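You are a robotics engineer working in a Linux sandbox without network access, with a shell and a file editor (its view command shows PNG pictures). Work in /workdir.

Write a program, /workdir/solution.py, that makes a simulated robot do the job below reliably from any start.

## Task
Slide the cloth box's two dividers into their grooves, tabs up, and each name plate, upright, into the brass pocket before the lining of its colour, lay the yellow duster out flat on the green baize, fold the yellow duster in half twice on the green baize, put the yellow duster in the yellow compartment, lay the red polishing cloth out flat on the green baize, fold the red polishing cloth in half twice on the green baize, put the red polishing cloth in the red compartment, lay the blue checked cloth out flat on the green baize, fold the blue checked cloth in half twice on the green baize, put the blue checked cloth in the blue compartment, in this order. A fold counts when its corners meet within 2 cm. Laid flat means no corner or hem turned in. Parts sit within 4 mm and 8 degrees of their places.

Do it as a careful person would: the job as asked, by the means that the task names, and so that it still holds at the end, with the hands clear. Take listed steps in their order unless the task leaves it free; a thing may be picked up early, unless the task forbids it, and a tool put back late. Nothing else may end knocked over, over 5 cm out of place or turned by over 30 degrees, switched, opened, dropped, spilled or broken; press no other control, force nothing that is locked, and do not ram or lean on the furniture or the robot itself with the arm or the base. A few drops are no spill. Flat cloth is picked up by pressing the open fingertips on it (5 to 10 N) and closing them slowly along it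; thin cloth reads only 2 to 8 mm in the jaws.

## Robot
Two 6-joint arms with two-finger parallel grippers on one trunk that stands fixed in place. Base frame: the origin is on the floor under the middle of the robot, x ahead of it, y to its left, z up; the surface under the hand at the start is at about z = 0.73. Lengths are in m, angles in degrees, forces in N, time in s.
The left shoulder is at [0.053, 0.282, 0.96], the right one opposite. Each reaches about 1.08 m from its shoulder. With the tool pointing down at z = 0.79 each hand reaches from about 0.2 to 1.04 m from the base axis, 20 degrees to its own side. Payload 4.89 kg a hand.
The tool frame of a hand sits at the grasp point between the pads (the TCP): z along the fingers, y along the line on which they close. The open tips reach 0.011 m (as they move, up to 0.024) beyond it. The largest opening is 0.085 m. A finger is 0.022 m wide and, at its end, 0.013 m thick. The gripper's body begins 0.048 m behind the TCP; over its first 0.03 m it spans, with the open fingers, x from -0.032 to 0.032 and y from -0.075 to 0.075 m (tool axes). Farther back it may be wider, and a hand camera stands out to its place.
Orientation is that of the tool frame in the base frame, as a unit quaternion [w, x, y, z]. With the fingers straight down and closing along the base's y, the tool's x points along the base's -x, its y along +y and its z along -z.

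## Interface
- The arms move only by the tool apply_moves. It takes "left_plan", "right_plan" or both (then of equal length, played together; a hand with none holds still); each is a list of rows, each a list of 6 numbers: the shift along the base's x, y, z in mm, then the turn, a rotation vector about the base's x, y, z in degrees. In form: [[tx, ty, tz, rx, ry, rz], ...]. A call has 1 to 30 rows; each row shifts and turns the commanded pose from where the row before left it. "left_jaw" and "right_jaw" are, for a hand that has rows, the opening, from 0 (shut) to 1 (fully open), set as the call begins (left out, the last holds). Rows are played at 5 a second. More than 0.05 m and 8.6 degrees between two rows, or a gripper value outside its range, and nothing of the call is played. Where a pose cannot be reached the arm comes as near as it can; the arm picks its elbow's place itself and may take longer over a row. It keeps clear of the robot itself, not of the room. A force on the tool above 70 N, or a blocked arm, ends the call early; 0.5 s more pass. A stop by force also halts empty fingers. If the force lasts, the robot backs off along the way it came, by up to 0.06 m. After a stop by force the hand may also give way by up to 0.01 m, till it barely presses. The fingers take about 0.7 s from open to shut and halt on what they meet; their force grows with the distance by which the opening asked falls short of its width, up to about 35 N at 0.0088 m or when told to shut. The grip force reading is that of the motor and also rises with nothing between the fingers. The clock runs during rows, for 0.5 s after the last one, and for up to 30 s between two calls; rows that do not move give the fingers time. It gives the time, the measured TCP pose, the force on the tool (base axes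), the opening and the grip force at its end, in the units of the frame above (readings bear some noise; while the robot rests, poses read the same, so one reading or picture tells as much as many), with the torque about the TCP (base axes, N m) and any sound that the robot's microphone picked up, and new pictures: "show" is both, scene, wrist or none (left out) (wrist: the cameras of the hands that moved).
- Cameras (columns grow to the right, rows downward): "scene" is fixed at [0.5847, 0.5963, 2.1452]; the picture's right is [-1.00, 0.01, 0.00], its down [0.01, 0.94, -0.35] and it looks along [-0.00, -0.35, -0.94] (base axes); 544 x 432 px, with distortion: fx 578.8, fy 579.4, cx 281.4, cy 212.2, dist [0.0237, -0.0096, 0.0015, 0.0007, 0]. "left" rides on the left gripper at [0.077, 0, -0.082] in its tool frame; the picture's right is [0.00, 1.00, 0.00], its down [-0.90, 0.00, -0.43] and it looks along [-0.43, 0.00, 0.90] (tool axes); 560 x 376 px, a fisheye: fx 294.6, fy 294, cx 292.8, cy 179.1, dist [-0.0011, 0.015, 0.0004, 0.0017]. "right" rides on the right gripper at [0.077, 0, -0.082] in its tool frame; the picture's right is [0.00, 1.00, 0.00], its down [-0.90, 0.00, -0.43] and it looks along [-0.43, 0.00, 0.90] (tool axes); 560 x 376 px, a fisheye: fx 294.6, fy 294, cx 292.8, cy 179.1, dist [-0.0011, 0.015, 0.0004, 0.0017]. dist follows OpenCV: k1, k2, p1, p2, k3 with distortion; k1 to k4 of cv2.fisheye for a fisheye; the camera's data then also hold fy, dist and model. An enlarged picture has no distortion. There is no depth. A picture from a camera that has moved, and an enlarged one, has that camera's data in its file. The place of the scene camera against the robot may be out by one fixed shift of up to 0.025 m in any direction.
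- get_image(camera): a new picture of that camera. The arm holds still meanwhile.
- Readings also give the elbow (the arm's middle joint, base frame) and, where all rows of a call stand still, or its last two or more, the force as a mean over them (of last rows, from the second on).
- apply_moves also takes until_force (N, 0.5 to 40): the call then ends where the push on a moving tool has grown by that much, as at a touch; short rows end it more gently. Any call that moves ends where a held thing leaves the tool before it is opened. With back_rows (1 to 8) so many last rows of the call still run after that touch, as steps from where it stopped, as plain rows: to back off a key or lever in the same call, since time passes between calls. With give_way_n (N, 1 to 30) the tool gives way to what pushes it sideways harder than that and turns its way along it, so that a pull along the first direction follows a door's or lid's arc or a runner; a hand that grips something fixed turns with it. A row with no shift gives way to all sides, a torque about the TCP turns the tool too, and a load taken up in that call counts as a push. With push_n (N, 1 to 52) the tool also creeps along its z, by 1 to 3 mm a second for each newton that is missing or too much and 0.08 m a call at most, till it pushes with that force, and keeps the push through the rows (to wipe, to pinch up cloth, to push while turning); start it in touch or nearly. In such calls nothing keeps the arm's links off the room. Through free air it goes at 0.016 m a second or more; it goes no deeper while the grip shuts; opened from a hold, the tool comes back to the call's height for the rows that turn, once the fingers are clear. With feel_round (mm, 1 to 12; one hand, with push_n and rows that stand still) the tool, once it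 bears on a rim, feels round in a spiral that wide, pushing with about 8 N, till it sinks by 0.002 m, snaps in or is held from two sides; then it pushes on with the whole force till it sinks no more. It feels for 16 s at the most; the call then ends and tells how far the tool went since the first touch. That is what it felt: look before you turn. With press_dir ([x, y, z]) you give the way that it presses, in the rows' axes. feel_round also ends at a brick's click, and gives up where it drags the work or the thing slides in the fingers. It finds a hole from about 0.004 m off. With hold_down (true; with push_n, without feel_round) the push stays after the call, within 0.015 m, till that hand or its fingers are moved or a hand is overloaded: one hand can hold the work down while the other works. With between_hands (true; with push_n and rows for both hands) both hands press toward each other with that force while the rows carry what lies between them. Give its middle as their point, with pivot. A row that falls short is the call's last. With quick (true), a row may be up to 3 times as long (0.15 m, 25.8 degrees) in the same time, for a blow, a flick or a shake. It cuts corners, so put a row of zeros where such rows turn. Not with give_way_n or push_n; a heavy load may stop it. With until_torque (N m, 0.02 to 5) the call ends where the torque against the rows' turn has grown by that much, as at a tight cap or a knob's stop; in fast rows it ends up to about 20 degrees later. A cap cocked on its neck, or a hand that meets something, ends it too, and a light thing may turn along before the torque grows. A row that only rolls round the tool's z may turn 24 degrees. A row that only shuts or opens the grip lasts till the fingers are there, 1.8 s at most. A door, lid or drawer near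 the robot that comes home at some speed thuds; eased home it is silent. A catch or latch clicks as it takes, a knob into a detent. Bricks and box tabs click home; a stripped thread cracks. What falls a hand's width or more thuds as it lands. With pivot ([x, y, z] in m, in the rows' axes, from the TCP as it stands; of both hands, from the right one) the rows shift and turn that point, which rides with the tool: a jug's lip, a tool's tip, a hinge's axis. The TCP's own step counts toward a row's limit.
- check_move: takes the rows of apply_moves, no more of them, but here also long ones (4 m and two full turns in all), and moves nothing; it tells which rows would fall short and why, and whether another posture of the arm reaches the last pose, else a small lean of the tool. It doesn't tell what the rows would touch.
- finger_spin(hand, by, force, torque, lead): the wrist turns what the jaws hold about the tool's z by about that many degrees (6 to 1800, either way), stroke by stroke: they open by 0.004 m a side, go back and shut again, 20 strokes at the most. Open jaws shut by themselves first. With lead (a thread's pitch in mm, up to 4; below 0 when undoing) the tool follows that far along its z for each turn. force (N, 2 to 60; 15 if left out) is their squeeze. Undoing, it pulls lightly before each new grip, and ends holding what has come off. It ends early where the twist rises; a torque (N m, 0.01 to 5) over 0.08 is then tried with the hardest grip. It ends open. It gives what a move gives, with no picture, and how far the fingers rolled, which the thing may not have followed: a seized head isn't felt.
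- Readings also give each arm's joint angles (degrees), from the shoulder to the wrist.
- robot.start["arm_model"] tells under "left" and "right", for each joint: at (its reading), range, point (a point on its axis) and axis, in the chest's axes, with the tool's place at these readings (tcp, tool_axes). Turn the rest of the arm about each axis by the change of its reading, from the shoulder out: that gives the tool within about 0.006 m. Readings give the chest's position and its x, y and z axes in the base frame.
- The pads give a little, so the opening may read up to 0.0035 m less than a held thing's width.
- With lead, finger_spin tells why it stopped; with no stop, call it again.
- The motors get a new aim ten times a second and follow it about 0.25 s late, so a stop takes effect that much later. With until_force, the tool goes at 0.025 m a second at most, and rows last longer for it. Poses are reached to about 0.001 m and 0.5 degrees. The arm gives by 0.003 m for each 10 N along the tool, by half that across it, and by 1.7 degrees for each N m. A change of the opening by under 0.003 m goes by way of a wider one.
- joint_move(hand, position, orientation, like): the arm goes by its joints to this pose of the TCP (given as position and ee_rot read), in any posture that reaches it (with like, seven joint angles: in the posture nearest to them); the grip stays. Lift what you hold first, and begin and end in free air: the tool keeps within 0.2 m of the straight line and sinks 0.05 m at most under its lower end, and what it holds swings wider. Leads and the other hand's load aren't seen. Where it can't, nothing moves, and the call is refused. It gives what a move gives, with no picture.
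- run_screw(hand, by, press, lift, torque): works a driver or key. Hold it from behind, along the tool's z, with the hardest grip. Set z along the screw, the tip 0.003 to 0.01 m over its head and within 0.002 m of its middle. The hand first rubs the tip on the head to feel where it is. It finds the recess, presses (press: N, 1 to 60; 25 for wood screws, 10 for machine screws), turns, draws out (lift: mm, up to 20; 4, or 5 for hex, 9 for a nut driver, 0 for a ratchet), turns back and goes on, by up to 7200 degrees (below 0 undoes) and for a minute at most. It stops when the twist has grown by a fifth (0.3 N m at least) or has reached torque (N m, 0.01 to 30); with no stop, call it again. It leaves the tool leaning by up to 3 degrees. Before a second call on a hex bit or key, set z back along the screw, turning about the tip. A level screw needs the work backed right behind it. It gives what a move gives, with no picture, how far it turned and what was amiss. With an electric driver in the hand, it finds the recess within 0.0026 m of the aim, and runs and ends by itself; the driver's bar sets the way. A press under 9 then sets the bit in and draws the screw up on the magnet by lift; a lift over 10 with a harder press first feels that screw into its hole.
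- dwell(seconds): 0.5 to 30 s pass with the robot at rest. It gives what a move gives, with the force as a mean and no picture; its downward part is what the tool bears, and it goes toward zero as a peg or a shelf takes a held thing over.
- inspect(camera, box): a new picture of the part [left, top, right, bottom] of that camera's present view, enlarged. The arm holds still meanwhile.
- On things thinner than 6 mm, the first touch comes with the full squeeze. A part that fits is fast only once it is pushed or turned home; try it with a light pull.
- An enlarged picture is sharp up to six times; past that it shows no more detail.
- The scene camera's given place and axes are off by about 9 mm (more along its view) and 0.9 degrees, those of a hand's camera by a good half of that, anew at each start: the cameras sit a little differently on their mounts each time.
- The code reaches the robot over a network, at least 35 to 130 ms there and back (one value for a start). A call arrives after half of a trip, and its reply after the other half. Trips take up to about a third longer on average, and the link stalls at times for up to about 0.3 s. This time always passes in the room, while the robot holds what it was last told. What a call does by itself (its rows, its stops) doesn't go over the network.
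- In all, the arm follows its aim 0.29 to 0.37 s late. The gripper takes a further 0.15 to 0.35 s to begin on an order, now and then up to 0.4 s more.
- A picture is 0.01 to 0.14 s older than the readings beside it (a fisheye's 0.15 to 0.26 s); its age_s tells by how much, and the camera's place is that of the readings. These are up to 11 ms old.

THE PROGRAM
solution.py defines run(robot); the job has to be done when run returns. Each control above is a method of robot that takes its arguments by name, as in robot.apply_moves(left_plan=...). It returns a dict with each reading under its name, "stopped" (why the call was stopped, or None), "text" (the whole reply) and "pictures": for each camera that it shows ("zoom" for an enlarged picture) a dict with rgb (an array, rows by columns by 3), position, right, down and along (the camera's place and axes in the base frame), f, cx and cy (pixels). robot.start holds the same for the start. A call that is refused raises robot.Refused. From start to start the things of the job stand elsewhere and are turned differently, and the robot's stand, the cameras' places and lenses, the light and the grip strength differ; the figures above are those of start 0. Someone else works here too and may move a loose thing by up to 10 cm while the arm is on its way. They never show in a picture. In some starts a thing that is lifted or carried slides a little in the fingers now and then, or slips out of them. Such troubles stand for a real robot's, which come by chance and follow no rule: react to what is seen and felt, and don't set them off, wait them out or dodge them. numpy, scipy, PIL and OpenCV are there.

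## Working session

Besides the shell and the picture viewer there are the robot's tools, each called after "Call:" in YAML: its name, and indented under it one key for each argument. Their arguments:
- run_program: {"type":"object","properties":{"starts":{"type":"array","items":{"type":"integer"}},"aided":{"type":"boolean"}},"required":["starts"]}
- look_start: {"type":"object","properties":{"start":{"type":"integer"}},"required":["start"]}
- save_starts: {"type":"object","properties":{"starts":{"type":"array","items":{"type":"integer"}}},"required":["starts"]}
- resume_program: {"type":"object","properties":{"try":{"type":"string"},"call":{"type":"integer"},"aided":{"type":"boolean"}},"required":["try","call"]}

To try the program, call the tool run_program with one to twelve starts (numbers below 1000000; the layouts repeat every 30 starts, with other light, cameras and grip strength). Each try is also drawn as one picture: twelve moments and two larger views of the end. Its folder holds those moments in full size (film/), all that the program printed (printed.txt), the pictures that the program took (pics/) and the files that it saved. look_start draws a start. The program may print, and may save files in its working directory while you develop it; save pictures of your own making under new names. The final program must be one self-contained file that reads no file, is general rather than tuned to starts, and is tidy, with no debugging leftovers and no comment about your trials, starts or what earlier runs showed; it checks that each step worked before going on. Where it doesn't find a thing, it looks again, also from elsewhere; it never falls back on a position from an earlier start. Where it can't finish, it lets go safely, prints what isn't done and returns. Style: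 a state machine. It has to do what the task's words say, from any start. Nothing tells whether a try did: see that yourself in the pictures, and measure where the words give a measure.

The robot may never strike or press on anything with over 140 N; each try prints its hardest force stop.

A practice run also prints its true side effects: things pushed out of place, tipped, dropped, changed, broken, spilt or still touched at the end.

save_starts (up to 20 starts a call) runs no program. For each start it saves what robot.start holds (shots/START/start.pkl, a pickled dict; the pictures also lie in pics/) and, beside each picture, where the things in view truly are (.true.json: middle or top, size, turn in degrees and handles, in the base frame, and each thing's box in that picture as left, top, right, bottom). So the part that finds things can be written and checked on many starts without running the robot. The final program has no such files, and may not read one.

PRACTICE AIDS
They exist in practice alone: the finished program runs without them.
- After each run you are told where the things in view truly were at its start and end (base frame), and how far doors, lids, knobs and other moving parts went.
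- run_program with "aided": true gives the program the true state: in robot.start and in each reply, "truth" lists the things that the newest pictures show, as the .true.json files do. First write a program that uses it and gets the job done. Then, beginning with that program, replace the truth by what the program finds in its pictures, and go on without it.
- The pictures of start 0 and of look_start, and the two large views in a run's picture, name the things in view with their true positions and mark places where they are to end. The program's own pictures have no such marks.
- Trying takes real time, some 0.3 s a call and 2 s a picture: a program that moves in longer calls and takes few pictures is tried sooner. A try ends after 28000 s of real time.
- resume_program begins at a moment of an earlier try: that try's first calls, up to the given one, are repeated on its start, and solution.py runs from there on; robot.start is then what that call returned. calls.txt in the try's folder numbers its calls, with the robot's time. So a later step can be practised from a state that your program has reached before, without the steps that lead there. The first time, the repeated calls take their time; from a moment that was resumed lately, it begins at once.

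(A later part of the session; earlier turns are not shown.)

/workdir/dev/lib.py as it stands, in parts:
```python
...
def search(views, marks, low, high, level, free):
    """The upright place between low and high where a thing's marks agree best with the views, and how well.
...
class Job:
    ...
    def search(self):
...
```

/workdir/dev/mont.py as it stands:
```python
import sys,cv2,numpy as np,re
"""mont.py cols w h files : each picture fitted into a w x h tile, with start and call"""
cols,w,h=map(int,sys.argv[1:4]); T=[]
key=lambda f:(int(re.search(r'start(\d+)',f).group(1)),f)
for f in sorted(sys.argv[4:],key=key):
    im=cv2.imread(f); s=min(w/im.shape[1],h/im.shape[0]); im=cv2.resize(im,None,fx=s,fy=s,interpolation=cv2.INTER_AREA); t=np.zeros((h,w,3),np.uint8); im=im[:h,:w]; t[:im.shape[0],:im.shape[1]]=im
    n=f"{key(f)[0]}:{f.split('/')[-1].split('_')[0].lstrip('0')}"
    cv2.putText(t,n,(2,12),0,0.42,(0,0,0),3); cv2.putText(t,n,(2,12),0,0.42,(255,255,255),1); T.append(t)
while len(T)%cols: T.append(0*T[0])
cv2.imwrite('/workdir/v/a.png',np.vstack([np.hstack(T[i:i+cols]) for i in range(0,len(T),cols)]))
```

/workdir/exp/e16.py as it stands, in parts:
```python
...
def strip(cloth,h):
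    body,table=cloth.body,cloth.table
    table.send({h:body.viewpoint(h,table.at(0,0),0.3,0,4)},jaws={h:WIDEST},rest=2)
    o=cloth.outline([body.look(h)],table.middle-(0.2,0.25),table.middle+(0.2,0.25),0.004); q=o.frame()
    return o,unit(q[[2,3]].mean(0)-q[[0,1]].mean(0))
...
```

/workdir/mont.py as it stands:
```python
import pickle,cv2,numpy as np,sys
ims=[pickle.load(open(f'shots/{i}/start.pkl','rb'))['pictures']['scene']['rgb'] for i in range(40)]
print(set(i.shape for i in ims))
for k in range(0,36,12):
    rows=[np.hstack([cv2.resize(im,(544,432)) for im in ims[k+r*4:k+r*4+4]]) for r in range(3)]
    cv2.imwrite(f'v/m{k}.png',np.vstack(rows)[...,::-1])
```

```bash
cd /workdir; for s in 2 9 11 17 26 70; do echo "== $s"; grep -E "FLAT|GAP|CARRIED|MISSED|NOWAY|grip scoop|TROUBLE|BADSTOW|carry " runs/031_start$s/log.txt | sed 's/ r[0-9]*\]/]/' | cut -c1-110 | head -34; done; ls runs/031_start*/dbg/*carried* | wc -l
```

```text
== 2
[c149 t246] FLAT ['span', 'span', 'span', 'leg', 'hem', 'hem', 'corner', 'corner']
[c172 t279] GAP1 0.0027 [-0.0017  0.0021  0.0001 -0.0017] [0.003  0.0017] 0.1426 0.2784
[c180 t293] grip scoop 0.0021
[c196 t313] GAP2 0.0162 [-0.0145  0.001  -0.0162 -0.001   0.     -0.001 ] 0.0023115722650683605 [0.142 0.171] 
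[c269 t450] TROUBLE SPREAD the cloth was not caught by both hands
== 9
[c97 t166] FLAT ['span', 'hem', 'hem', 'corner']
[c117 t196] GAP1 0.0042 [-0.0022 -0.0028 -0.0003 -0.0022] [0.002  0.0037] 0.1371 0.276
[c124 t210] grip scoop 0.0071
[c135 t226] grip scoop 0.0079
[c146 t242] grip scoop 0.0101
[c151 t249] TROUBLE FOLD_TWICE the cloth's edge was not caught
[c159 t255] GAP1 0.0242 [-0.0022 -0.0026  0.002   0.0188] [0.0019 0.0033] 0.1379 0.2765
[c169 t267] GAP1 0.0166 [ 0.0028 -0.0101 -0.0035 -0.0139] [0.0037 0.0018] 0.1346 0.28
[c178 t278] GAP1 0.0092 [-0.0032  0.0004  0.0034 -0.0067] [0.0029 0.0027] 0.1366 0.2768
[c185 t292] grip scoop 0.0055
[c200 t312] GAP2 0.0091 [ 0.0018  0.007   0.      0.009  -0.0032  0.0004] 0.0028153101360772785 [0.1387 0.143 
[c209 t323] GAP2 0.0067 [ 0.0032  0.0025  0.001   0.004  -0.0032  0.0004] 0.003121281787983861 [0.1371 0.1431]
[c217 t339] grip scoop 0.0042
[c228 t362] CARRIED [0.1334 0.1478] 0.014587200000000026
[c236 t378] grip scoop 0.0028
[c247 t398] CARRIED [0.135  0.1516] 0.01825152000000002
[c255 t412] grip scoop 0.0024
[c266 t432] CARRIED [0.1331 0.1645] 0.020169279999999998
== 11
[c54 t92] TROUBLE SPREAD the cloth was not caught by both hands
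[c226 t392] FLAT ['leg', 'leg', 'span', 'span', 'span', 'leg', 'hem', 'hem', 'hem', 'corner', 'hem', 'hem']
[c248 t424] GAP1 0.0149 [-0.0146 -0.0028 -0.004  -0.0018] [0.0019 0.0018] 0.1433 0.2801
[c258 t435] GAP1 0.0065 [ 0.0002  0.0016 -0.0022 -0.0011] [0.0007 0.0014] 0.143 0.2784
[c265 t449] grip scoop 0.0033
[c281 t471] GAP2 0.0661 [-0.0002  0.0649 -0.003   0.065  -0.0022 -0.0011] 0.004042997666050975 [0.1363 0.1427]
== 17
[c103 t168] FLAT ['leg', 'hem', 'hem', 'corner']
[c123 t198] GAP1 0.0072 [-0.0007  0.0023 -0.0044 -0.0015] [0.0015 0.0005] 0.1363 0.2773
[c131 t212] grip scoop 0.0025
[c146 t232] GAP2 0.1011 [ 0.0132  0.0988  0.0123  0.0966 -0.003  -0.001 ] 0.0010355292263257566 [0.1439 0.1476
[c181 t302] TROUBLE SPREAD the cloth did not come taut between the hands
[c207 t350] TROUBLE SPREAD the cloth was not caught by both hands
[c259 t441] TROUBLE SPREAD the cloth was not caught by both hands
[c324 t551] FLAT ['leg', 'hem', 'hem', 'corner', 'leg', 'leg', 'span', 'span', 'leg', 'leg', 'span', 'span', '
[c345 t583] GAP1 0.0074 [ 0.0023 -0.0022  0.0029 -0.0009] [0.0011 0.0048] 0.1378 0.2773
[c352 t596] grip scoop 0.0046
[c368 t618] GAP2 0.0044 [-0.0009 -0.001   0.001   0.0015  0.002   0.    ] 0.0035865052818851322 [0.137 0.139] 
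[c376 t634] grip scoop 0.0045
[c387 t656] CARRIED [0.1323 0.1379] 0.016815679999999993
[c395 t672] grip scoop 0.0036
[c406 t692] CARRIED [0.1309 0.1381] 0.01718272
[c414 t708] grip scoop 0.0037
[c425 t728] CARRIED [0.1299 0.1433] 0.01793248000000002
[c432 t743] grip scoop 0.0031
[c443 t764] CARRIED [0.126 0.145] 0.016996479999999963
[c443 t764] carry left 90 30.973907839010614 (array([ -0.1962, -23.9992,   0.    ]), -90.46841596581719) [ 1. 
[c446 t769] carry left 90 30.958451206989537 (array([ -0.116 , -23.9997,   0.    ]), -90.27694511259064) [ 1. 
[c453 t781] grip scoop 0.0034
== 26
[c137 t229] FLAT ['span', 'leg', 'span', 'leg', 'corner', 'corner', 'hem']
[c158 t261] GAP1 0.0045 [-0.002   0.0017 -0.0002  0.0011] [0.0026 0.005 ] 0.1397 0.2769
[c165 t275] grip scoop 0.0027
[c180 t296] GAP2 0.0148 [-0.0066 -0.0109 -0.01   -0.01   -0.0002  0.0011] 0.004247443221603578 [0.1381 0.1402]
[c341 t586] FLAT ['span', 'leg', 'span', 'leg', 'corner', 'corner', 'hem', 'leg', 'span', 'heap', 'span', 'hem
[c362 t619] GAP1 0.0088 [-0.0081  0.0035  0.0028 -0.0009] [0.0054 0.0036] 0.1382 0.2783
[c369 t633] grip scoop 0.0078
[c380 t648] grip scoop 0.0105
[c391 t666] grip scoop 0.0098
[c396 t673] TROUBLE FOLD_TWICE the cloth's edge was not caught
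== 70
[c68 t110] FLAT ['hem', 'hem']
[c90 t140] GAP1 0.0103 [-0.0103 -0.0003  0.0004 -0.0027] [0.0054 0.0012] 0.1382 0.2814
[c100 t151] GAP1 0.0078 [-0.0067  0.0003  0.0015 -0.0024] [0.0044 0.0011] 0.1369 0.2798
[c107 t164] grip scoop 0.0066
[c122 t183] GAP2 0.0111 [ 0.0044 -0.0007  0.004   0.002  -0.0067  0.0003] 0.002497028517203322 [0.14   0.1416]
[c131 t193] GAP2 0.0099 [ 0.0023 -0.0026  0.003   0.001  -0.0067  0.0003] 0.0013145693153144942 [0.1385 0.1423
[c139 t209] grip scoop 0.0044
[c150 t231] CARRIED [0.1294 0.1435] 0.01673056000000002
[c158 t246] grip scoop 0.004
[c169 t266] CARRIED [0.1313 0.1438] 0.01701823999999998
[c177 t282] grip scoop 0.0034
[c188 t302] CARRIED [0.1334 0.1433] 0.01746176
[c195 t315] grip scoop 0.0038
[c206 t335] CARRIED [0.1333 0.1451] 0.017368319999999975
[c206 t335] carry right -90 30.666108806022276 (array([  0.315 , -23.9979,   0.    ]), 90.75199183831741) [0.9
[c209 t340] carry right -90 30.69313238128673 (array([  0.4141, -23.9964,   0.    ]), 90.98856143925212) [0.98
[c216 t350] grip scoop 0.0042
[c225 t371] GAP3 0.0018 [0.0018 0.0002] [0.1431 0.1648] 0.019173120000000026 [0.0116 0.0039]
[c225 t371] BADSTOW
[c260 t435] TROUBLE SPREAD the cloth was not caught by both hands
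[c324 t529] FLAT ['leg', 'hem', 'hem', 'corner', 'hem']
[c345 t559] GAP1 0.0161 [-0.0158  0.0031  0.0019  0.0026] [0.0055 0.007 ] 0.139 0.278
[c355 t569] GAP1 0.0089 [-0.0017 -0.0016 -0.0002  0.0001] [0.0021 0.0059] 0.1399 0.2782
[c362 t582] grip scoop 0.0065
[c377 t601] GAP2 0.0084 [-0.0065 -0.0048 -0.0067 -0.005  -0.0017 -0.0016] 0.00805380754783387 [0.1354 0.142 ] 
[c385 t616] grip scoop 0.003
[c396 t638] CARRIED [0.1348 0.1513] 0.019560320000000048
[c404 t652] grip scoop 0.0028
[c415 t672] CARRIED [0.1337 0.177 ] 0.02062240000000003
13
```

```bash
cd /workdir; python3 dev/mont.py 6 300 300 $(ls runs/031_start{2,9,11,17,26,70}/dbg/*packet*) $(ls runs/031_start{9,17,70}/dbg/*carried* | head -13) >/dev/null; ls runs/031_start{2,9,11,17,26,70}/dbg/*packet* runs/031_start{9,17,70}/dbg/*carried* | sed 's/runs.031_//' | tr '\n' ' '; diff /tmp/src_030/f_pair.py src/f_pair.py
```

```text
start11/dbg/0281_017_packet.jpg start17/dbg/0146_008_packet.jpg start17/dbg/0368_024_packet.jpg start17/dbg/0387_025_carried.jpg start17/dbg/0406_026_carried.jpg start17/dbg/0425_027_carried.jpg start17/dbg/0443_028_carried.jpg start2/dbg/0196_012_packet.jpg start26/dbg/0180_012_packet.jpg start70/dbg/0122_007_packet.jpg start70/dbg/0131_008_packet.jpg start70/dbg/0150_009_carried.jpg start70/dbg/0169_010_carried.jpg start70/dbg/0188_011_carried.jpg start70/dbg/0206_012_carried.jpg start70/dbg/0377_024_packet.jpg start70/dbg/0396_025_carried.jpg start70/dbg/0415_026_carried.jpg start9/dbg/0200_011_packet.jpg start9/dbg/0209_012_packet.jpg start9/dbg/0228_013_carried.jpg start9/dbg/0247_014_carried.jpg start9/dbg/0266_015_carried.jpg 4a5
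> SPARE = 0.008
160c161,162
<         self.move([next((off for off in offs if self.plan([off], [LOOSE])), offs[-1])], LOOSE, step=0.013)
---
>         roomy = (off for off in offs if self.plan([stand.toward(off, 0.5), off], [LOOSE + SPARE] * 2))
>         self.move([next(roomy, offs[-1])], LOOSE, step=0.013)
226,228c228,231
<     def over_edge(self, edge):
<         """The poses that bring the open fingers down on an edge that the way leads into."""
<         return [self.tips(edge + self.way * (BITE - PINCH / 2), height, 3, PINCH) for height in (0.1, 0.025, 0.001)]
---
>     def over_edge(self, edge, layers):
>         """The poses that bring the open fingers down on an edge that the way leads into, the outer one on the table."""
>         return [self.tips(edge + self.way * (BITE - PINCH / 2), height, 1.5 + 0.75 * layers, PINCH)
>                 for height in (0.1, 0.025, 0.001)]
230c233
<     def scoop(self, edge):
---
>     def scoop(self, edge, layers):
236c239
<         self.table.bring(hand, self.over_edge(edge)[0], PINCH, rest=1)
---
>         self.table.bring(hand, self.over_edge(edge, layers)[0], PINCH, rest=1)
238c241
<             down = self.over_edge(edge + across(self.way) * aside + self.way * aside / 2)[1:]
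---
>             down = self.over_edge(edge + across(self.way) * aside + self.way * aside / 2, layers)[1:]
249c252
<         raise Trouble("the cloth's edge was not caught")
---
>         raise Missed("the cloth's edge was not caught")
```

View /workdir/v/a.png

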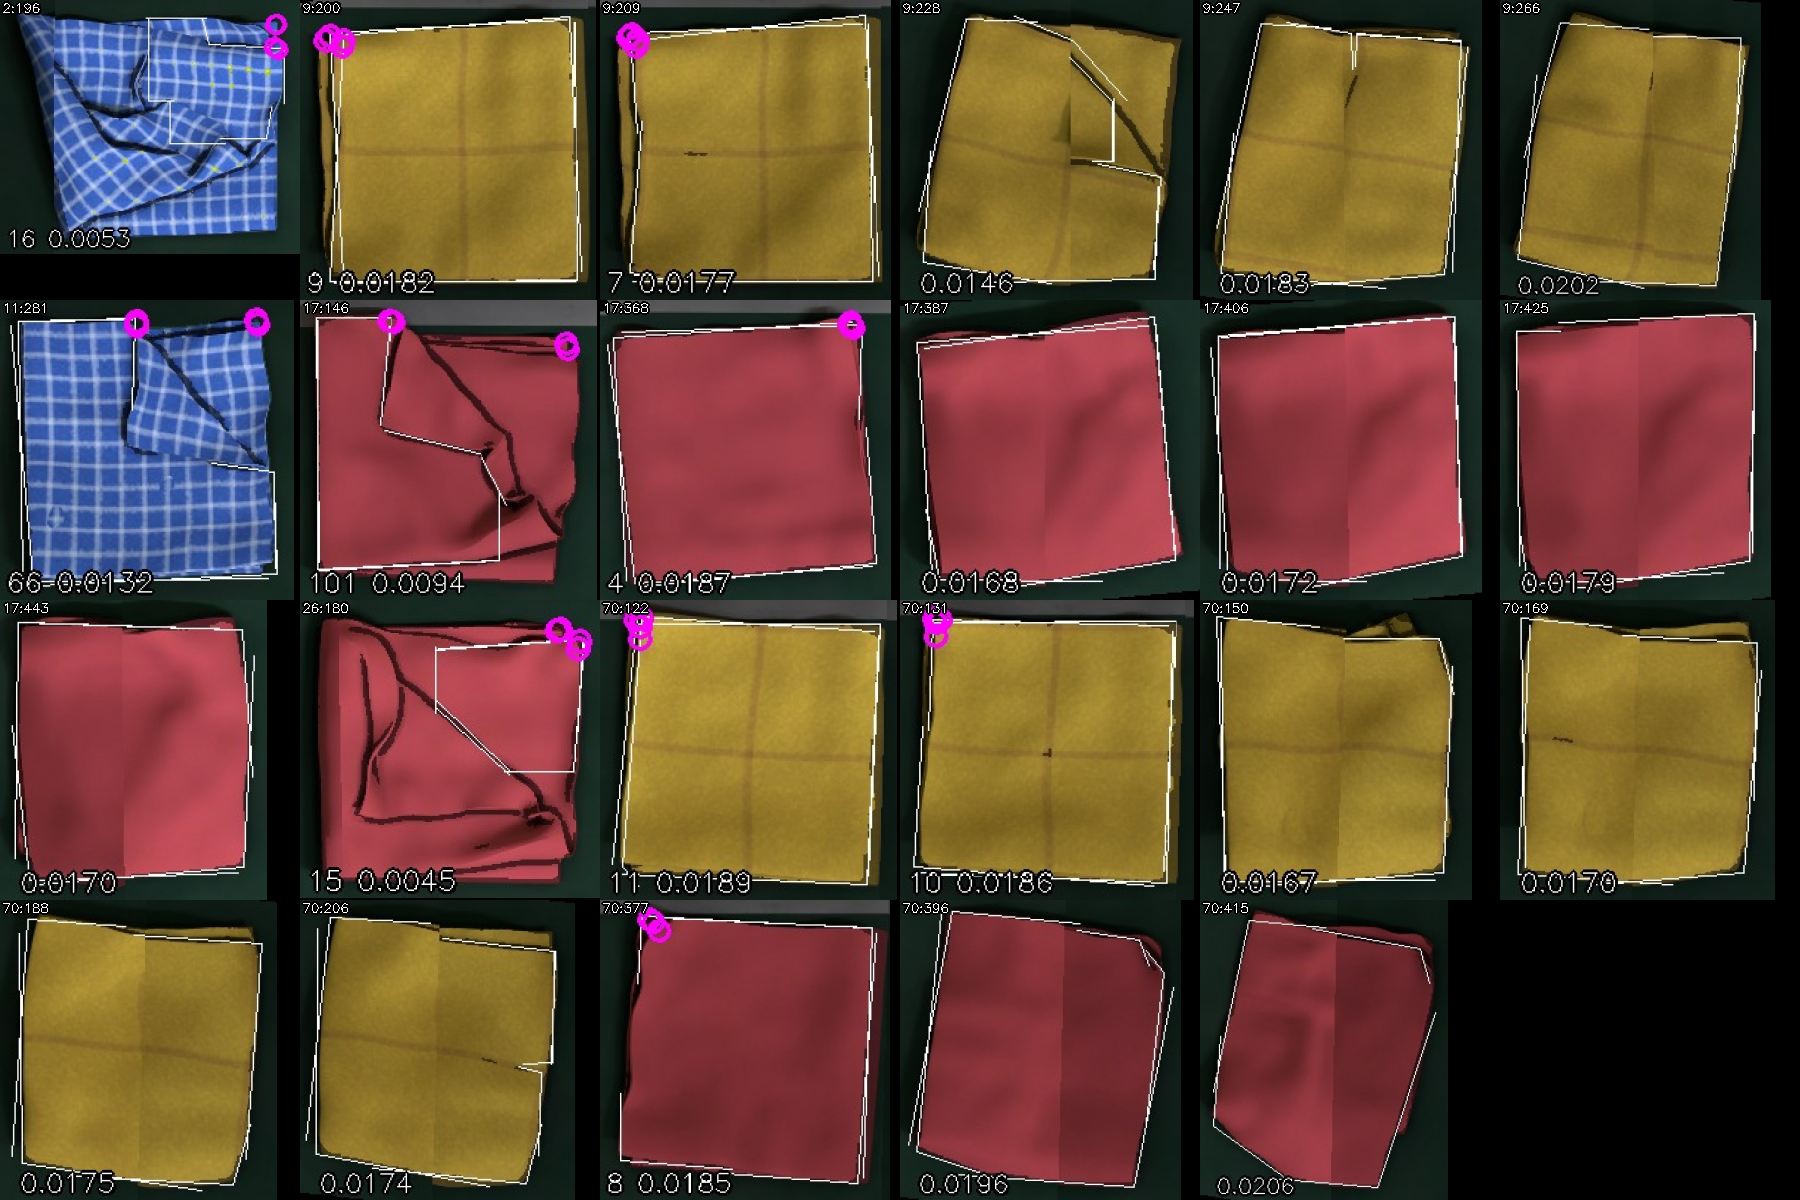

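```bash
cd /workdir; cat > dev/scoops.py <<'E'
import sys,re,glob
rows=[]
for run in sys.argv[1:]:
  for d in sorted(glob.glob(f'/workdir/runs/{run}_start*')):
    try: L=open(d+'/log.txt').read().split('\n')
    except: continue
    st=None; grips=[]; col=None; g1=None; two=None
    for l in L:
        m=re.search(r'STATE (\w+) (\w+)',l)
        if m: st,col=m.groups()
        if 'GAP1' in l: g1=l.split('GAP1')[1].split()[0]; 
        if 'fold two' in l: grips=[]; two=l.split('fold two')[1].strip(); c0=l.split()[0]
        if 'grip scoop' in l and two: grips.append(float(l.split()[-1])*1000)
        if ('GAP2' in l or 'TROUBLE FOLD_TWICE' in l) and two:
            if 'GAP2' in l:
                g=float(l.split('GAP2')[1].split()[0])*1000; a=float(l.split()[-1]) if re.match(r'[\d.]+$',l.split()[-1]) else -1
            else: g=a=-1
            t=re.sub(r'[\[\]]',' ',two).split()
            rows.append((grips[-1] if grips else 0,d.split('/')[-1],c0,col,t[0],round(float(t[2])),t[3],[round(x,1) for x in grips],round(g),round(a,4))); two=None
for r in sorted(rows): print(*r[1:])
E
python3 dev/scoops.py 029 030 031
```

```text
029_start28 [c110 red right -1 90 [2.1] 69 0.0091
031_start2 [c172 blue right -1 90 [2.1] 16 0.0053
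030_start78 [c942 blue right -1 90 [2.2] 8 0.0189
030_start70 [c1097 blue left 1 -90 [2.5] 9 0.0186
031_start17 [c123 red right -1 90 [2.5] 101 0.0094
029_start17 [c248 blue right -1 90 [2.6] 17 0.0191
030_start80 [c1043 blue left 1 -90 [2.6] 14 0.018
029_start11 [c107 blue right -1 90 [7.5, 2.7] 23 0.019
029_start28 [c240 red right -1 90 [2.7] 13 0.0172
030_start66 [c1023 blue right -1 90 [2.7] 9 0.0177
031_start26 [c158 red right -1 90 [2.7] 15 0.0045
030_start65 [c485 yellow left 1 -90 [2.8] 16 0.0174
030_start66 [c787 blue right -1 90 [2.8] 8 0.0179
030_start80 [c620 blue right -1 90 [3.0] 75 0.0129
030_start68 [c969 yellow left 1 -90 [3.1] 16 0.0182
030_start70 [c846 blue left 1 -90 [3.1] 9 0.0189
030_start74 [c544 red right -1 90 [3.1] 63 0.0059
030_start83 [c1108 blue right -1 90 [3.1] 20 0.0184
030_start83 [c625 red right -1 90 [3.1] 23 0.0179
029_start11 [c367 yellow right -1 90 [3.2] 18 0.0187
030_start82 [c1038 blue right -1 90 [3.2] 16 0.0176
030_start78 [c428 yellow right -1 90 [3.3] 13 0.0178
031_start11 [c258 blue right -1 90 [3.3] 66 0.0132
029_start2 [c86 blue right -1 90 [3.4] 16 0.0174
030_start68 [c337 yellow left 1 -90 [3.4] 23 0.0191
030_start73 [c879 yellow right -1 90 [3.4] 13 0.0179
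029_start4 [c98 blue left 1 -90 [3.5] 13 0.0186
029_start2 [c255 yellow right -1 90 [8.2, 10.1, 3.6] 13 0.0178
030_start78 [c252 yellow left 1 -90 [3.6] 22 0.0179
030_start61 [c274 yellow right -1 90 [3.7] 17 0.018
030_start66 [c334 yellow right -1 90 [3.7] 11 0.0184
029_start27 [c306 red right -1 90 [7.1, 3.8] 22 0.0163
030_start70 [c317 yellow left 1 -90 [7.0, 3.8] 14 0.0183
030_start80 [c477 red right -1 90 [3.8] 12 0.0167
030_start82 [c864 blue right -1 90 [3.9] 16 0.0177
030_start83 [c782 blue right -1 90 [8.1, 8.4, 3.9] 9 0.0171
029_start17 [c73 red right -1 90 [4.0] 13 0.0166
030_start65 [c1226 red left 1 -90 [4.0] 10 0.0163
030_start74 [c666 red right -1 90 [4.0] 14 0.017
029_start26 [c99 red right -1 90 [4.1] 16 0.0173
029_start4 [c297 yellow left 1 -90 [4.1] 26 0.0187
030_start66 [c486 red right -1 90 [4.3] 16 0.0168
030_start74 [c366 yellow right -1 90 [7.6, 4.3] 12 0.0173
030_start68 [c541 yellow left 1 -90 [4.4] 21 0.02
030_start68 [c790 yellow left 1 -90 [4.4] 12 0.0182
030_start75 [c492 yellow right -1 90 [4.4] 8 0.0178
030_start75 [c916 yellow left 1 -90 [8.6, 9.0, 4.5] 21 0.0175
031_start17 [c345 red right -1 90 [4.6] 4 0.0187
030_start65 [c274 yellow left 1 -90 [4.7] 11 0.0179
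030_start70 [c477 red left 1 -90 [4.7] 15 0.0184
029_start27 [c104 yellow right -1 90 [4.8] 6 0.0175
030_start78 [c570 red right -1 90 [4.8] 9 0.0179
029_start16 [c160 yellow left 1 -90 [5.1] 15 0.0181
030_start66 [c663 red right -1 90 [5.5] 13 0.0166
031_start9 [c178 yellow left 1 -90 [5.5] 9 0.0182
030_start80 [c302 yellow right -1 90 [5.7] 7 0.0169
030_start61 [c515 yellow right -1 90 [8.3, 7.0, 5.8] 10 0.0184
030_start70 [c652 red left 1 -90 [5.9] 15 0.0164
030_start65 [c782 yellow left 1 -90 [6.2] 12 0.0172
029_start26 [c273 blue right -1 90 [6.3] 11 0.0192
030_start65 [c1016 red left 1 -90 [6.3] 15 0.0183
030_start82 [c514 yellow right -1 90 [6.3] 7 0.0177
030_start82 [c627 red right -1 90 [9.8, 6.5] 25 0.0178
030_start83 [c295 yellow right -1 90 [6.5] 20 0.0183
031_start70 [c355 red left 1 -90 [6.5] 8 0.0185
031_start70 [c100 yellow left 1 -90 [6.6] 11 0.0189
030_start83 [c472 red right -1 90 [9.2, 9.8, 8.3] -1 -1
030_start75 [c357 yellow right -1 90 [8.3, 10.5, 8.4] -1 -1
030_start73 [c438 yellow right -1 90 [8.6, 7.9, 8.7] -1 -1
030_start82 [c328 yellow right -1 90 [8.8, 9.9, 8.8] -1 -1
031_start26 [c362 red right -1 90 [7.8, 10.5, 9.8] -1 -1
031_start9 [c117 yellow left 1 -90 [7.1, 7.9, 10.1] -1 -1
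029_start16 [c299 red left 1 -90 [10.5, 10.4, 11.3] -1 -1
```

```bash
cd /workdir; sed -n '/class Body/,$p' src/b_robot.py
```

```text
class Body:
    """The robot: moves by poses, and takes pictures with corrected cameras."""

    def __init__(self, robot):
        self.robot = robot
        self.readings = robot.start
        chest = np.array(robot.start["chest position"])
        self.arms = {hand: Arm(robot.start["arm_model"][hand], chest) for hand in HANDS}
        self.mounts = {camera: np.zeros(6) for camera in HANDS + ("scene",)}
        self.gains = {camera: np.ones(3) for camera in self.mounts}
        self.jaws = {hand: WIDEST for hand in HANDS}
        self.obstacles = {}
        self.wall = np.inf

    def pose(self, hand):
        w, x, y, z = self.readings[hand + "_ee_rot"]
        return Pose(self.readings[hand + "_position"], Rotation.from_quat([x, y, z, w]).as_matrix())

    def opening(self, hand):
        return self.readings[hand + "_opening"]

    def is_at(self, hand, pose, distance=0.015, angle=5.0):
        here = self.pose(hand)
        return np.linalg.norm(here.p - pose.p) < distance and np.linalg.norm(turn_between(here.r, pose.r)) < angle

    def force(self, hand):
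        return np.array(self.readings.get(hand + "_mean force", self.readings[hand + "_contact_force"]))

    def reaches(self, hand, pose):
        """Whether an arm can take this pose and stay off the wall behind the table."""
        arm = self.arms[hand]
        if arm.slack(pose) <= 0:
            return False
        return pose.p[0] < self.wall - 0.25 or np.max(arm.balls(pose)[FINGER_BALLS:] @ [1, 0, 0, 1]) < self.wall

    def passable(self, paths):
        """Whether the robot itself finds these paths in reach, from where its hands are."""
        rows = self.rows_along(paths, 0.5, 60.0)
        try:
            reply = self.robot.check_move(**{hand + "_plan": np.array(r[:30]).tolist() for hand, r in rows.items()})
        except self.robot.Refused:
            return False
        dbg("check", reply["text"][:150])  #DBG
        return "every row is in reach" in reply["text"]

    def clearance(self, poses):
        """The gap between the two arms at these poses."""
        a, b = (self.arms[hand].balls(poses[hand]) for hand in HANDS)
        return np.min(np.linalg.norm(a[:, None, :3] - b[:, :3], axis=2) - a[:, None, 3] - b[:, 3])

    def gap(self, points, without=()):
        """The gap between these points and the nearest obstacle; obstacles are lists of (pose, half size)."""
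        middle, gap = points.mean(axis=0), np.inf
        for name, blocks in self.obstacles.items():
            for place, half in blocks if name not in without else ():
                if np.max(np.abs((middle - place.p) @ place.r) - half) < 0.13:
                    out = np.abs((points - place.p) @ place.r) - half
                    gap = min(gap, np.min(np.linalg.norm(np.maximum(out, 0), axis=1) + np.minimum(out.max(axis=1), 0)))
        return gap

    def room(self, pose, opening, without=()):
        """The gap round a hand at this pose."""
        return self.gap(pose(hand_points(opening)), without)

    def outward(self, hand, point):
        return heading(np.asarray(point)[:2] - self.arms[hand].base[:2])

    def play(self, rows, jaws=None, **options):
        """Play rows for one hand or both; tells whether they ran to their end."""
        count = max(len(r) for r in rows.values())
        rows = {hand: list(r) + [np.zeros(6)] * (count - len(r)) for hand, r in rows.items()}
        orders = {hand + "_jaw": float(np.clip(width / WIDEST, 0, 1)) for hand, width in (jaws or {}).items()}
        self.jaws.update(jaws or {})
        for first in range(0, count, 30):
            plans = {hand + "_plan": [[float(v) for v in row] for row in r[first:first + 30]]
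                     for hand, r in rows.items()}
            self.readings = self.robot.apply_moves(**plans, **orders, **options)
            orders = {}
            dbg_call(self, plans, jaws, options)  #DBG
            if self.readings["stopped"]:
                return False
        return True

    def rows_along(self, paths, step, swing):
        """Rows that lead each hand through its poses, the hands keeping step with each other."""
        rows = {hand: [] for hand in paths}
        last = {hand: self.pose(hand) for hand in paths}
        for goals in zip(*paths.values()):
            goals = dict(zip(paths, goals))
            count = 1
            for hand, goal in goals.items():
                marks = self.arms[hand].between(last[hand], goal, 4)
                angle = 4.1 * max(np.linalg.norm(turn_between(a.r, b.r)) for a, b in zip(marks, marks[1:]))
                count = max(count, np.linalg.norm(goal.p - last[hand].p) / step, angle / swing)
            count = int(np.ceil(count))
            for hand, goal in goals.items():
                marks = self.arms[hand].between(last[hand], goal, count)
                rows[hand] += [np.r_[(b.p - a.p) * 1000, turn_between(a.r, b.r)] for a, b in zip(marks, marks[1:])]
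            last = goals
        return rows

    def follow(self, paths, step=0.045, swing=8.0, jaws=None, rest=0, **options):
        """Lead hands through lists of poses; tells whether no stop came in between."""
        rows = self.rows_along(paths, step, swing)
        dbg_goal(self, paths)  #DBG
        for hand in rows:
            rows[hand] += [np.zeros(6)] * rest
        return self.play(rows, jaws, **options)

    def travel(self, paths, **how):
        """Follow paths through free air, and make sure that the hands arrive."""
        done = self.follow(paths, **how)
        for hand, path in paths.items():
            if not (done and self.is_at(hand, path[-1])):
                raise Trouble(f"the {hand} hand did not get where it was sent")

    def hurry(self, paths, **how):
        """Travel well above the table, briskly if the hands are empty."""
        pace = {} if any(self.loaded(hand) for hand in paths) else {"step": 0.08, "swing": 17.0, "quick": True}
        self.travel(paths, **pace, **how)

    def shift(self, shifts, step=0.045, jaws=None, **options):
        """Shift hands from their commanded places."""
        count = max(1, int(np.ceil(max(np.linalg.norm(s) for s in shifts.values()) / step)))
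        return self.play({hand: [np.r_[np.asarray(s) * 1000 / count, 0, 0, 0]] * count
                          for hand, s in shifts.items()}, jaws, **options)

    def stay(self, hands, rows=1, jaw=None, **options):
        jaws = None if jaw is None else {hand: jaw for hand in hands}
        return self.play({hand: [np.zeros(6)] * rows for hand in hands}, jaws, **options)

    def press(self, hands):
        """Bear down with the fingertips on what lies just under them."""
        for _ in range(6):
            if all(self.force(hand)[2] > 3 for hand in hands):
                break
            self.stay(hands, 2, push_n=7)

    def pinch(self, hands):
        """Press the open fingertips down on cloth, and close them along it."""
        self.press(hands)
        self.stay(hands, 2, jaw=0, push_n=7)

    def sweep(self, ways, first, last):
        """Pressing down, go from one opening to another with one finger at rest; ways point to the other finger."""
        count = int(np.ceil(abs(last - first) / 0.012))
        for opening in np.linspace(first, last, count + 1)[1:]:
            rows = {hand: [np.r_[way * 500 * (last - first) / count, 0, 0, 0, 0], np.zeros(6)] for hand, way in ways.items()}
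            self.play(rows, {hand: opening for hand in ways}, push_n=7)

    def drag(self, shifts):
        """Press the shut fingertips on cloth, slide it along by these shifts, and lift them off."""
        self.press(list(shifts))
        self.shift({hand: at(shift, 0) for hand, shift in shifts.items()}, step=0.005, push_n=5)
        self.shift({hand: 0.04 * UP for hand in shifts})

    def loaded(self, hand):
        """Whether the fingers are shut on something."""
        return self.jaws[hand] == 0 and self.opening(hand) > 0.0006

    def look(self, camera, box=None):
        if box is None:
            reply = self.robot.get_image(camera=camera)
            _S["truth"] = reply.get("truth"); note_truth(reply)  #DBG
            picture = reply["pictures"][camera]
        else:
            picture = self.robot.inspect(camera=camera, box=[int(v) for v in box])["pictures"]["zoom"]
        grip = (self.pose(camera), self.opening(camera)) if camera in HANDS else None
        dbg_view(camera, picture, np.r_[self.mounts[camera], self.gains[camera]], grip)  #DBG
        return View(camera, picture, self.mounts[camera], self.gains[camera], grip)

    def zoom(self, view, points, margin=0.015):
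        """An enlargement, from a camera that still has this view, of these points and a margin round them."""
        pixels = view.project(np.asarray(points)[:, None] + margin * np.vstack([np.eye(3), -np.eye(3)])).reshape(-1, 2)
        low = np.clip(pixels.min(0), 0, view.size - 20)
        return self.look(view.camera, [*low, *np.clip(pixels.max(0), low + 19, view.size - 1)])

    def viewpoint(self, hand, target, distance, yaw=0.0, off_axis=15.0, lean=0.0, azimuth=None):
        """A pose from which the hand's camera sees target, off_axis degrees from the fingers' way."""
        sight = turn([0, -off_axis, 0]) @ UP
        away = self.outward(hand, target)
        for more in range(0, 61, 3):
            r = pointing(yaw, lean, yaw if azimuth is None else azimuth)
            r = turn(at(-across(toward(away)), 0) * more) @ r
            pose = Pose(np.asarray(target) - r @ (distance * sight + CAMERA), r)
            if self.reaches(hand, pose):
                return pose
        raise Trouble(f"the {hand} hand cannot get a view of that place")

    def stance(self, hand, point, yaw=0.0, lean=0.0, azimuth=0.0):
        """A pose with the TCP at point, leaned away from the shoulder no more than it takes."""
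        away = at(-across(toward(self.outward(hand, point))), 0)
        for more in range(0, 76, 3):
            pose = Pose(point, turn(away * more) @ pointing(yaw, lean, azimuth))
            if self.reaches(hand, pose):
                return pose
        raise Trouble(f"the {hand} hand cannot reach that place")
```

```bash
cd /workdir; grep -E "GAP3|STOWED" runs/031_start17/log.txt | cut -c1-150; ls runs/031_start{17,70}/dbg/*{stowed,boxed}*; ls runs/031_start70/views | sed -n 1,200p | awk -F_ '$1>=200 && $1<=226' | tr '\n' ' '; cat dev/dbg.py; cat dev/t_boxed2.py; cat exp/common.py | head -120
```

```text
runs/031_start70/dbg/0225_013_stowed.jpg
runs/031_start70/dbg/0225_014_boxed.jpg
import os, pickle, sys, time, re
import numpy as np, cv2
np.set_printoptions(precision=4, suppress=True, linewidth=220)
_S = {"log": None, "n": 0, "t0": time.time(), "t": 0, "v": 0, "im": 0, "off": False}
def dbg(*a):
    if _S["off"]:
        if _S["off"] == "print": print(*a)
        return
    if _S["log"] is None: _S["log"] = open("log.txt", "a")
    print(f"[c{_S['n']} t{_S['t']:.0f} r{time.time()-_S['t0']:.0f}]", *a, file=_S["log"], flush=True)
def dbg_call(body, plans, jaws, options):
    r = body.readings; _S["n"] += 1; _S["t"] = r["t"]
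    extra = [l[:170] for l in r["text"].split("\n") if not l.startswith(("left_", "right_", "t:", "chest", "left joints", "right joints", "stops so far"))]
    o = ""
    for k, p in plans.items():
        h = k[:-5]
        o += f" {h[0].upper()}{len(p)} {np.array(r[h+'_position'])} F{r.get(h+'_mean force', r[h+'_contact_force'])} T{r[h+'_wrist_torque']} w{r[h+'_opening']*1000:.1f}"
    for h, g in (_S.pop("goal", None) or {}).items():
        o += f" err{h[0]}{np.round((np.array(r[h+'_position']) - g) * 1000, 1)}"
    dbg("  mv", o, options or "", extra or "")
def dbg_view(camera, picture, mount, grip=None):
    _S["n"] += 1; _S["v"] += 1
    os.makedirs("views", exist_ok=True)
    p = dict(picture); p["rgb"] = cv2.imencode(".png", p["rgb"])[1]
    pickle.dump((camera, p, mount, grip and (grip[0].p, grip[0].r, grip[1])), open(f"views/{_S['n']:04d}.pkl", "wb"))
    dbg("  look", camera)
def load_view(f):
    camera, p, mount, *g = pickle.load(open(f, "rb")); p["rgb"] = cv2.imdecode(p["rgb"], 1)
    load_view.grip = g[0] if g else None
    return camera, p, mount
def dbg_image(name, rgb):
    if _S["off"]:
        _S["last"] = rgb; return
    os.makedirs("dbg", exist_ok=True); _S["im"] += 1
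    cv2.imwrite(f"dbg/{_S['n']:04d}_{_S['im']:03d}_{name}.jpg", np.ascontiguousarray(np.clip(rgb, 0, 255).astype(np.uint8)[..., ::-1]), [cv2.IMWRITE_JPEG_QUALITY, 92])
def start_number():
    m = re.search(r"start(\d+)", os.getcwd()); return int(m.group(1)) if m else -1
def dbg_save(name, obj):
    pickle.dump(obj, open(name, "wb"))

def get_view(L, f):
    c, p, m = load_view(f); g = load_view.grip
    if len(m) == 6:
        m = np.r_[m, pickle.load(open("/workdir/dev/cal/gains.pkl", "rb"))[int(re.search(r"start(\d+)", f).group(1)), c]]
    return L.View(c, p, m[:6], m[6:], g and (L.Pose(g[0], g[1]), g[2]))
def dbg_outline(name, outline, marks=(), text=""):
    im = np.ascontiguousarray(outline.picture).astype(np.uint8); P = outline.plan
    px = lambda p: tuple(int(round(v)) for v in P.pixel(p))
    for c in getattr(outline, "corners", []):
        for u, L in c.legs: cv2.line(im, px(c.tip), px(c.tip + u * L), (255, 255, 255), 1)
    for m in marks: cv2.circle(im, px(m), 7, (255, 0, 255), 2)
    im = np.ascontiguousarray(im[::-1, ::-1])
    cv2.putText(im, f"{text} {outline.area:.4f}", (4, im.shape[0] - 6), 0, 0.6, (0, 0, 0), 3)
    cv2.putText(im, f"{text} {outline.area:.4f}", (4, im.shape[0] - 6), 0, 0.6, (255, 255, 255), 1)
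    dbg_image(name, im)
def dbg_goal(body, paths):
    _S["goal"] = {h: p[-1].p for h, p in paths.items()}
def spy(name, hand="left"):
    if _S.get("spy"): _S["spy"](name, hand)
def dbg_fit(views, edges, place, finds):
    _S["fit"] = (views, edges, place, finds)
def fit_picture(k=0, scale=1):
    views, edges, place, finds = _S["fit"]; v = views[k]
    im = cv2.resize(v.rgb.astype(np.uint8), None, fx=scale, fy=scale, interpolation=cv2.INTER_CUBIC); P = lambda p: np.round(((p + 0.5) * scale - 0.5) * 16).astype(np.int32)
    for i in set(finds[k][:, 0].astype(int)) | {i for i, e in enumerate(edges) if e.hull is None}:
        cv2.polylines(im, [P(v.project(place(np.linspace(edges[i].a, edges[i].b, 10))))], False, (0, 255, 255), 1, cv2.LINE_AA, 4)
    for r in finds[k]: cv2.circle(im, tuple(int(x) for x in P(r[2:4])), 16, (255, 0, 255), -1, cv2.LINE_AA, 4)
    return im
def dbg_shot(name, k=0):
    im = fit_picture(k); s = 560 / im.shape[1]
    dbg_image(name, cv2.resize(im, None, fx=s, fy=s, interpolation=cv2.INTER_AREA))
def note_truth(reply):
    for t in reply.get("truth") or []:
        _S.setdefault("T", {}).setdefault(t["name"], [])
    for name in {t["name"] for t in reply.get("truth") or []}:
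        _S["T"][name] = [t for t in reply["truth"] if t["name"] == name]
def off_truth(name, place):
    T = _S.get("T", {}); p = place.p
    if "divider" in name: name = "divider"
    if name == "cloth box":
        if name not in T: return None
        t = T[name][0]; p = place([0, -0.007, 0.025])
    else:
        if not T.get(name): return None
        t = min(T[name], key=lambda t: np.linalg.norm(np.array(t["centre"]) - p)); p = place([0, 0, t["size"][2] / 2])
    per = 360 if name == "cloth box" else 180
    return "off", np.round((p - t["centre"]) * 1000, 1).tolist(), round((place.yaw - t["yaw"] + (90 if name in ("divider", "slotted block") else 0) + per / 2) % per - per / 2, 1), t.get("tilt")
def dbg_found(finder, guess):
    place = finder.place_of(guess); part = finder.part; tiles = []
    T = _S.get("T", {}).get("divider" if "divider" in part.name else part.name) or []
    t = min(T, key=lambda t: np.linalg.norm(np.array(t["centre"]) - guess[:3]), default=None)
    dbg("found", np.round(guess[:3], 4), "tilt", round(float(np.degrees(np.arccos(abs(np.clip(place.r[2, 1], -1, 1))))), 1), "score", finder.rate(guess[None]), t and ("off", np.round((guess[:3] - t["centre"]) * 1000, 1).tolist(), t.get("tilt")))
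    for view, w in finder.clues[-2:]:
        im = np.clip(view.rgb, 0, 255).astype(np.uint8).copy(); c = view.project(guess[:3]).astype(int); L = part.length / 2
        box = view.project(place([[-L, 0, 0], [L, 0, 0], [L, 0, part.height], [-L, 0, part.height]]))
        cv2.polylines(im, [np.round(box * 16).astype(np.int32)], True, (255, 0, 255), 1, cv2.LINE_AA, 4); cv2.line(im, tuple(box[0].astype(int)), tuple(box[1].astype(int)), (0, 255, 255), 1)
        tiles.append(cv2.getRectSubPix(im, (240, 240), tuple(map(float, c))))
    dbg_image("found", tiles[-1])
from t_ratio import *
import types
T=[]; want=set(sys.argv[1:])
for d,colour,place,e,n,c in cases(sorted(glob.glob(f'../runs/0[23]*_start*'))[::-1][:24]):
    if f"{d.split('start')[1]}:{c}" not in want: continue
    f=L.Folder.__new__(L.Folder); f.cloth=types.SimpleNamespace(colour=colour,box=types.SimpleNamespace(compartment=lambda c:place))
    f.empty=get_view(L,e); v=get_view(L,n); f.view_into_box=lambda:v; f.open_corner=np.array([-1,-1.]); 
    for l in open(d+'/log.txt'):
        m=re.match(r'\[c(\d+) .*carry.*\[(.*)\]$',l.strip())
        if m and int(m.group(1))<c: f.open_corner=np.array(m.group(2).split(),float)
    g=f.stowed_gap()
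    plan=L.Plan(place.p[:2]-0.095,place.p[:2]+0.095,place.p[2]+0.004,0.00055)
    im=np.ascontiguousarray(np.uint8(np.clip(v.colours(plan.points)*1.25,0,255))[...,::-1])
    for p in f.whole.points[::4]: cv2.circle(im,tuple(int(x) for x in plan.pixel(p)),0,(255,255,255),-1)
    u,s,_=f.mending
    for p in (u,u+s): cv2.circle(im,tuple(int(x) for x in plan.pixel(p)),4,(255,0,255),1)
    t=np.ascontiguousarray(im[::-1,::-1]); cv2.putText(t,d.split('start')[1]+f':{c} {g*1000:.0f}',(2,12),0,0.45,(255,255,255),1); T.append(t)
while len(T)%4: T.append(0*T[0])
cv2.imwrite('../v/a.png',np.vstack([np.hstack(T[i:i+4]) for i in range(0,len(T),4)]))
import pickle, os
def setup(robot):
    if 'arm_model' not in robot.start or 'left_position' not in robot.start:
        st=pickle.load(open(f'/workdir/shots/{start_number()}/start.pkl','rb'))
        r=robot.apply_moves(left_plan=[[0]*6])
        r['arm_model']=st['arm_model']; r['chest position']=st['chest position']; robot.start=r
    body=Body(robot); table=Table(body)
    f=f'/workdir/dev/cal/s{start_number()}.pkl'
    if os.path.exists(f):
        m,g,table.middle,table.level,table.near=pickle.load(open(f,'rb')); body.mounts.update(m); body.gains.update(g); body.wall=table.near+TABLE_DEPTH-0.01
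    else:
        table.survey(); dbg_save(f,(body.mounts,body.gains,table.middle,table.level,table.near))
    return body,tablels: cannot access 'runs/031_start17/dbg/*stowed*': No such file or directory
ls: cannot access 'runs/031_start17/dbg/*boxed*': No such file or directory
```

```bash
cd /workdir; tail -12 runs/031_start17/log.txt | cut -c1-260; cat exp/dj.py; python3 dev/mont.py 3 500 500 runs/031_start70/dbg/0225_01* $(ls runs/031_start17/film/* | tail -1) >/dev/null
```

```text
[c449 t775 r2214]   mv  L2 [ 0.6611 -0.1144  0.7543] F[-1.34, 1.02, 5.31] T[0.01, -0.06, -0.03] w44.1 {'push_n': 7} 
[c450 t776 r2217]   mv  L2 [ 0.6567 -0.1141  0.755 ] F[4.2, 0.0, 7.8] T[-0.02, -0.06, 0.01] w33.8 {'push_n': 7} 
[c451 t778 r2222]   mv  L2 [ 0.6504 -0.1144  0.7559] F[0.1, 1.0, 8.2] T[-0.02, 0.1, 0.01] w21.7 {'push_n': 7} 
[c452 t779 r2225]   mv  L2 [ 0.6454 -0.1144  0.7568] F[0.8, 1.6, 7.5] T[0.0, 0.06, -0.01] w9.9 {'push_n': 7} 
[c453 t781 r2231]   mv  L2 [ 0.6407 -0.114   0.7574] F[2.2, -0.5, 5.6] T[-0.06, -0.02, 0.01] w3.4 {'push_n': 7} 
[c453 t781 r2231] grip scoop 0.0034
[c454 t784 r2242]   mv  L10 [ 0.5564 -0.114   0.9719] F[0.9, 0.0, 0.2] T[0.0, 0.06, 0.0] w3.4 errl[-2.3 -1.  -2.4]  
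[c455 t786 r2251]   mv  L11 [ 0.8339 -0.0151  0.9776] F[0.49, 0.03, 0.46] T[-0.04, 0.1, 0.02] w3.4 errl[ 1.6  3.6 -3.6]  
[c456 t788 r2258]   mv  L6 [ 0.8087 -0.0227  0.8816] F[0.9, -0.1, -1.0] T[0.04, 0.05, -0.03] w3.4 errl[-1.6 -4.1  2.4]  
[c457 t796 r2281]   mv  L18 [ 0.93   -0.0171  0.7769] F[0.5, 0.7, -0.1] T[0.02, 0.09, -0.01] w3.4 errl[-0.3  2.1  0.7] {'until_force': 10} 
[c458 t797 r2284]   mv  L1 [ 0.93   -0.0171  0.7771] F[0.08, 0.16, 0.0] T[0.0, 0.04, 0.03] w18.6  
[c459 t800 r2288]   mv  L11 [ 0.8515 -0.0179  0.9016] F[0.1, 0.2, -0.6] T[-0.01, -0.04, 0.0] w18.6 errl[1.2 0.9 0.4]  
import pickle, os, traceback
class DevJob(Job):
    cap=800; rigid=True; cloth=True; rotate=True; drops=0.0; skip=12; order=None
    def survey(self):
        body,table=self.body,self.table; S=start_number(); f=f'/workdir/dev/cal/s{S}.pkl'; real=table.survey
        def cached():
            if os.path.exists(f):
                m,g,table.middle,table.level,table.near=pickle.load(open(f,'rb')); body.mounts.update(m); body.gains.update(g); body.wall=table.near+TABLE_DEPTH-0.01
            else:
                real(); dbg_save(f,(body.mounts,body.gains,table.middle,table.level,table.near))
        table.survey=cached; state=Job.survey(self); dbg('cloths',[c.middle for c in self.cloths])
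        parts=self.to_do[:5] if self.rigid else []
        if self.order: parts=[parts[k] for k in self.order]
        k=(S+S//3)%3 if self.rotate else 0
        self.to_do=parts+(self.cloths[k:]+self.cloths[:k] if self.cloth else [])
        if self.drops: self.arm_drops(S)
        return state
    def arm_drops(self,S):
        body=self.body; real=body.play; rng=np.random.default_rng(S+SEED); st={'due':None,'n':{}}
        def play(rows,jaws=None,**o):
            f=self.fitter
            if not (f and f.is_held()):
                st['due']=None; return real(rows,jaws,**o)
            t=body.readings['t']; name=f.part.name
            if st['due'] is None:
                p=self.drops if name not in st['n'] else 0.0
                st['n'][name]=1; st['due']=t+rng.uniform(1.5,12 if 'divider' in name else 26) if rng.random()<p else 1e9
            n=max(len(r) for r in rows.values()); k=int((st['due']-t)/0.2)
            if k>=n+3 or jaws or 'until_force' in o and k>0 and f.lift()<0.03: return real(rows,jaws,**o)
            if k>0: real({h:list(r)[:k] for h,r in rows.items()},jaws,**o)
            dbg('DROP',name,(body.pose(f.hand)*(f.tool or f.grasp.tool).inverse())(f.part.middle)-self.table.at(0,0))
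            st['due']=None; real({f.hand:[np.zeros(6)]*2},{f.hand:min(f.grasp.width+0.014,0.085)}); real({f.hand:[np.zeros(6)]},{f.hand:0})
            return False
        body.play=play
    def run(self):
        state=State.SURVEY
        while state is not State.DONE and self.body.readings['t']<self.cap:
            dbg("STATE", state.name, self.to_do and self.thing.name)
            try: state=getattr(self,state.name.lower())()
            except (Trouble,self.body.robot.Refused) as e: state=self.after_trouble(state,e)
            except (ValueError,TypeError,LookupError,AttributeError,NameError,cv2.error) as e:
                dbg('BUG',traceback.format_exc()); self.setbacks+=5; state=self.after_trouble(state,e)
            if self.to_do and isinstance(self.thing,Part) and (self.setbacks>self.skip or self.searches>self.skip):
                dbg('SKIP',self.thing.name)
                if self.fitter and self.fitter.is_held():
                    h=self.fitter.hand; self.table.bring(h,self.body.stance(h,self.table.at(0.3,-0.4 if h=='right' else 0.45,0.12))); self.body.stay([h],1,jaw=0.085)
                state=self.finished()
```

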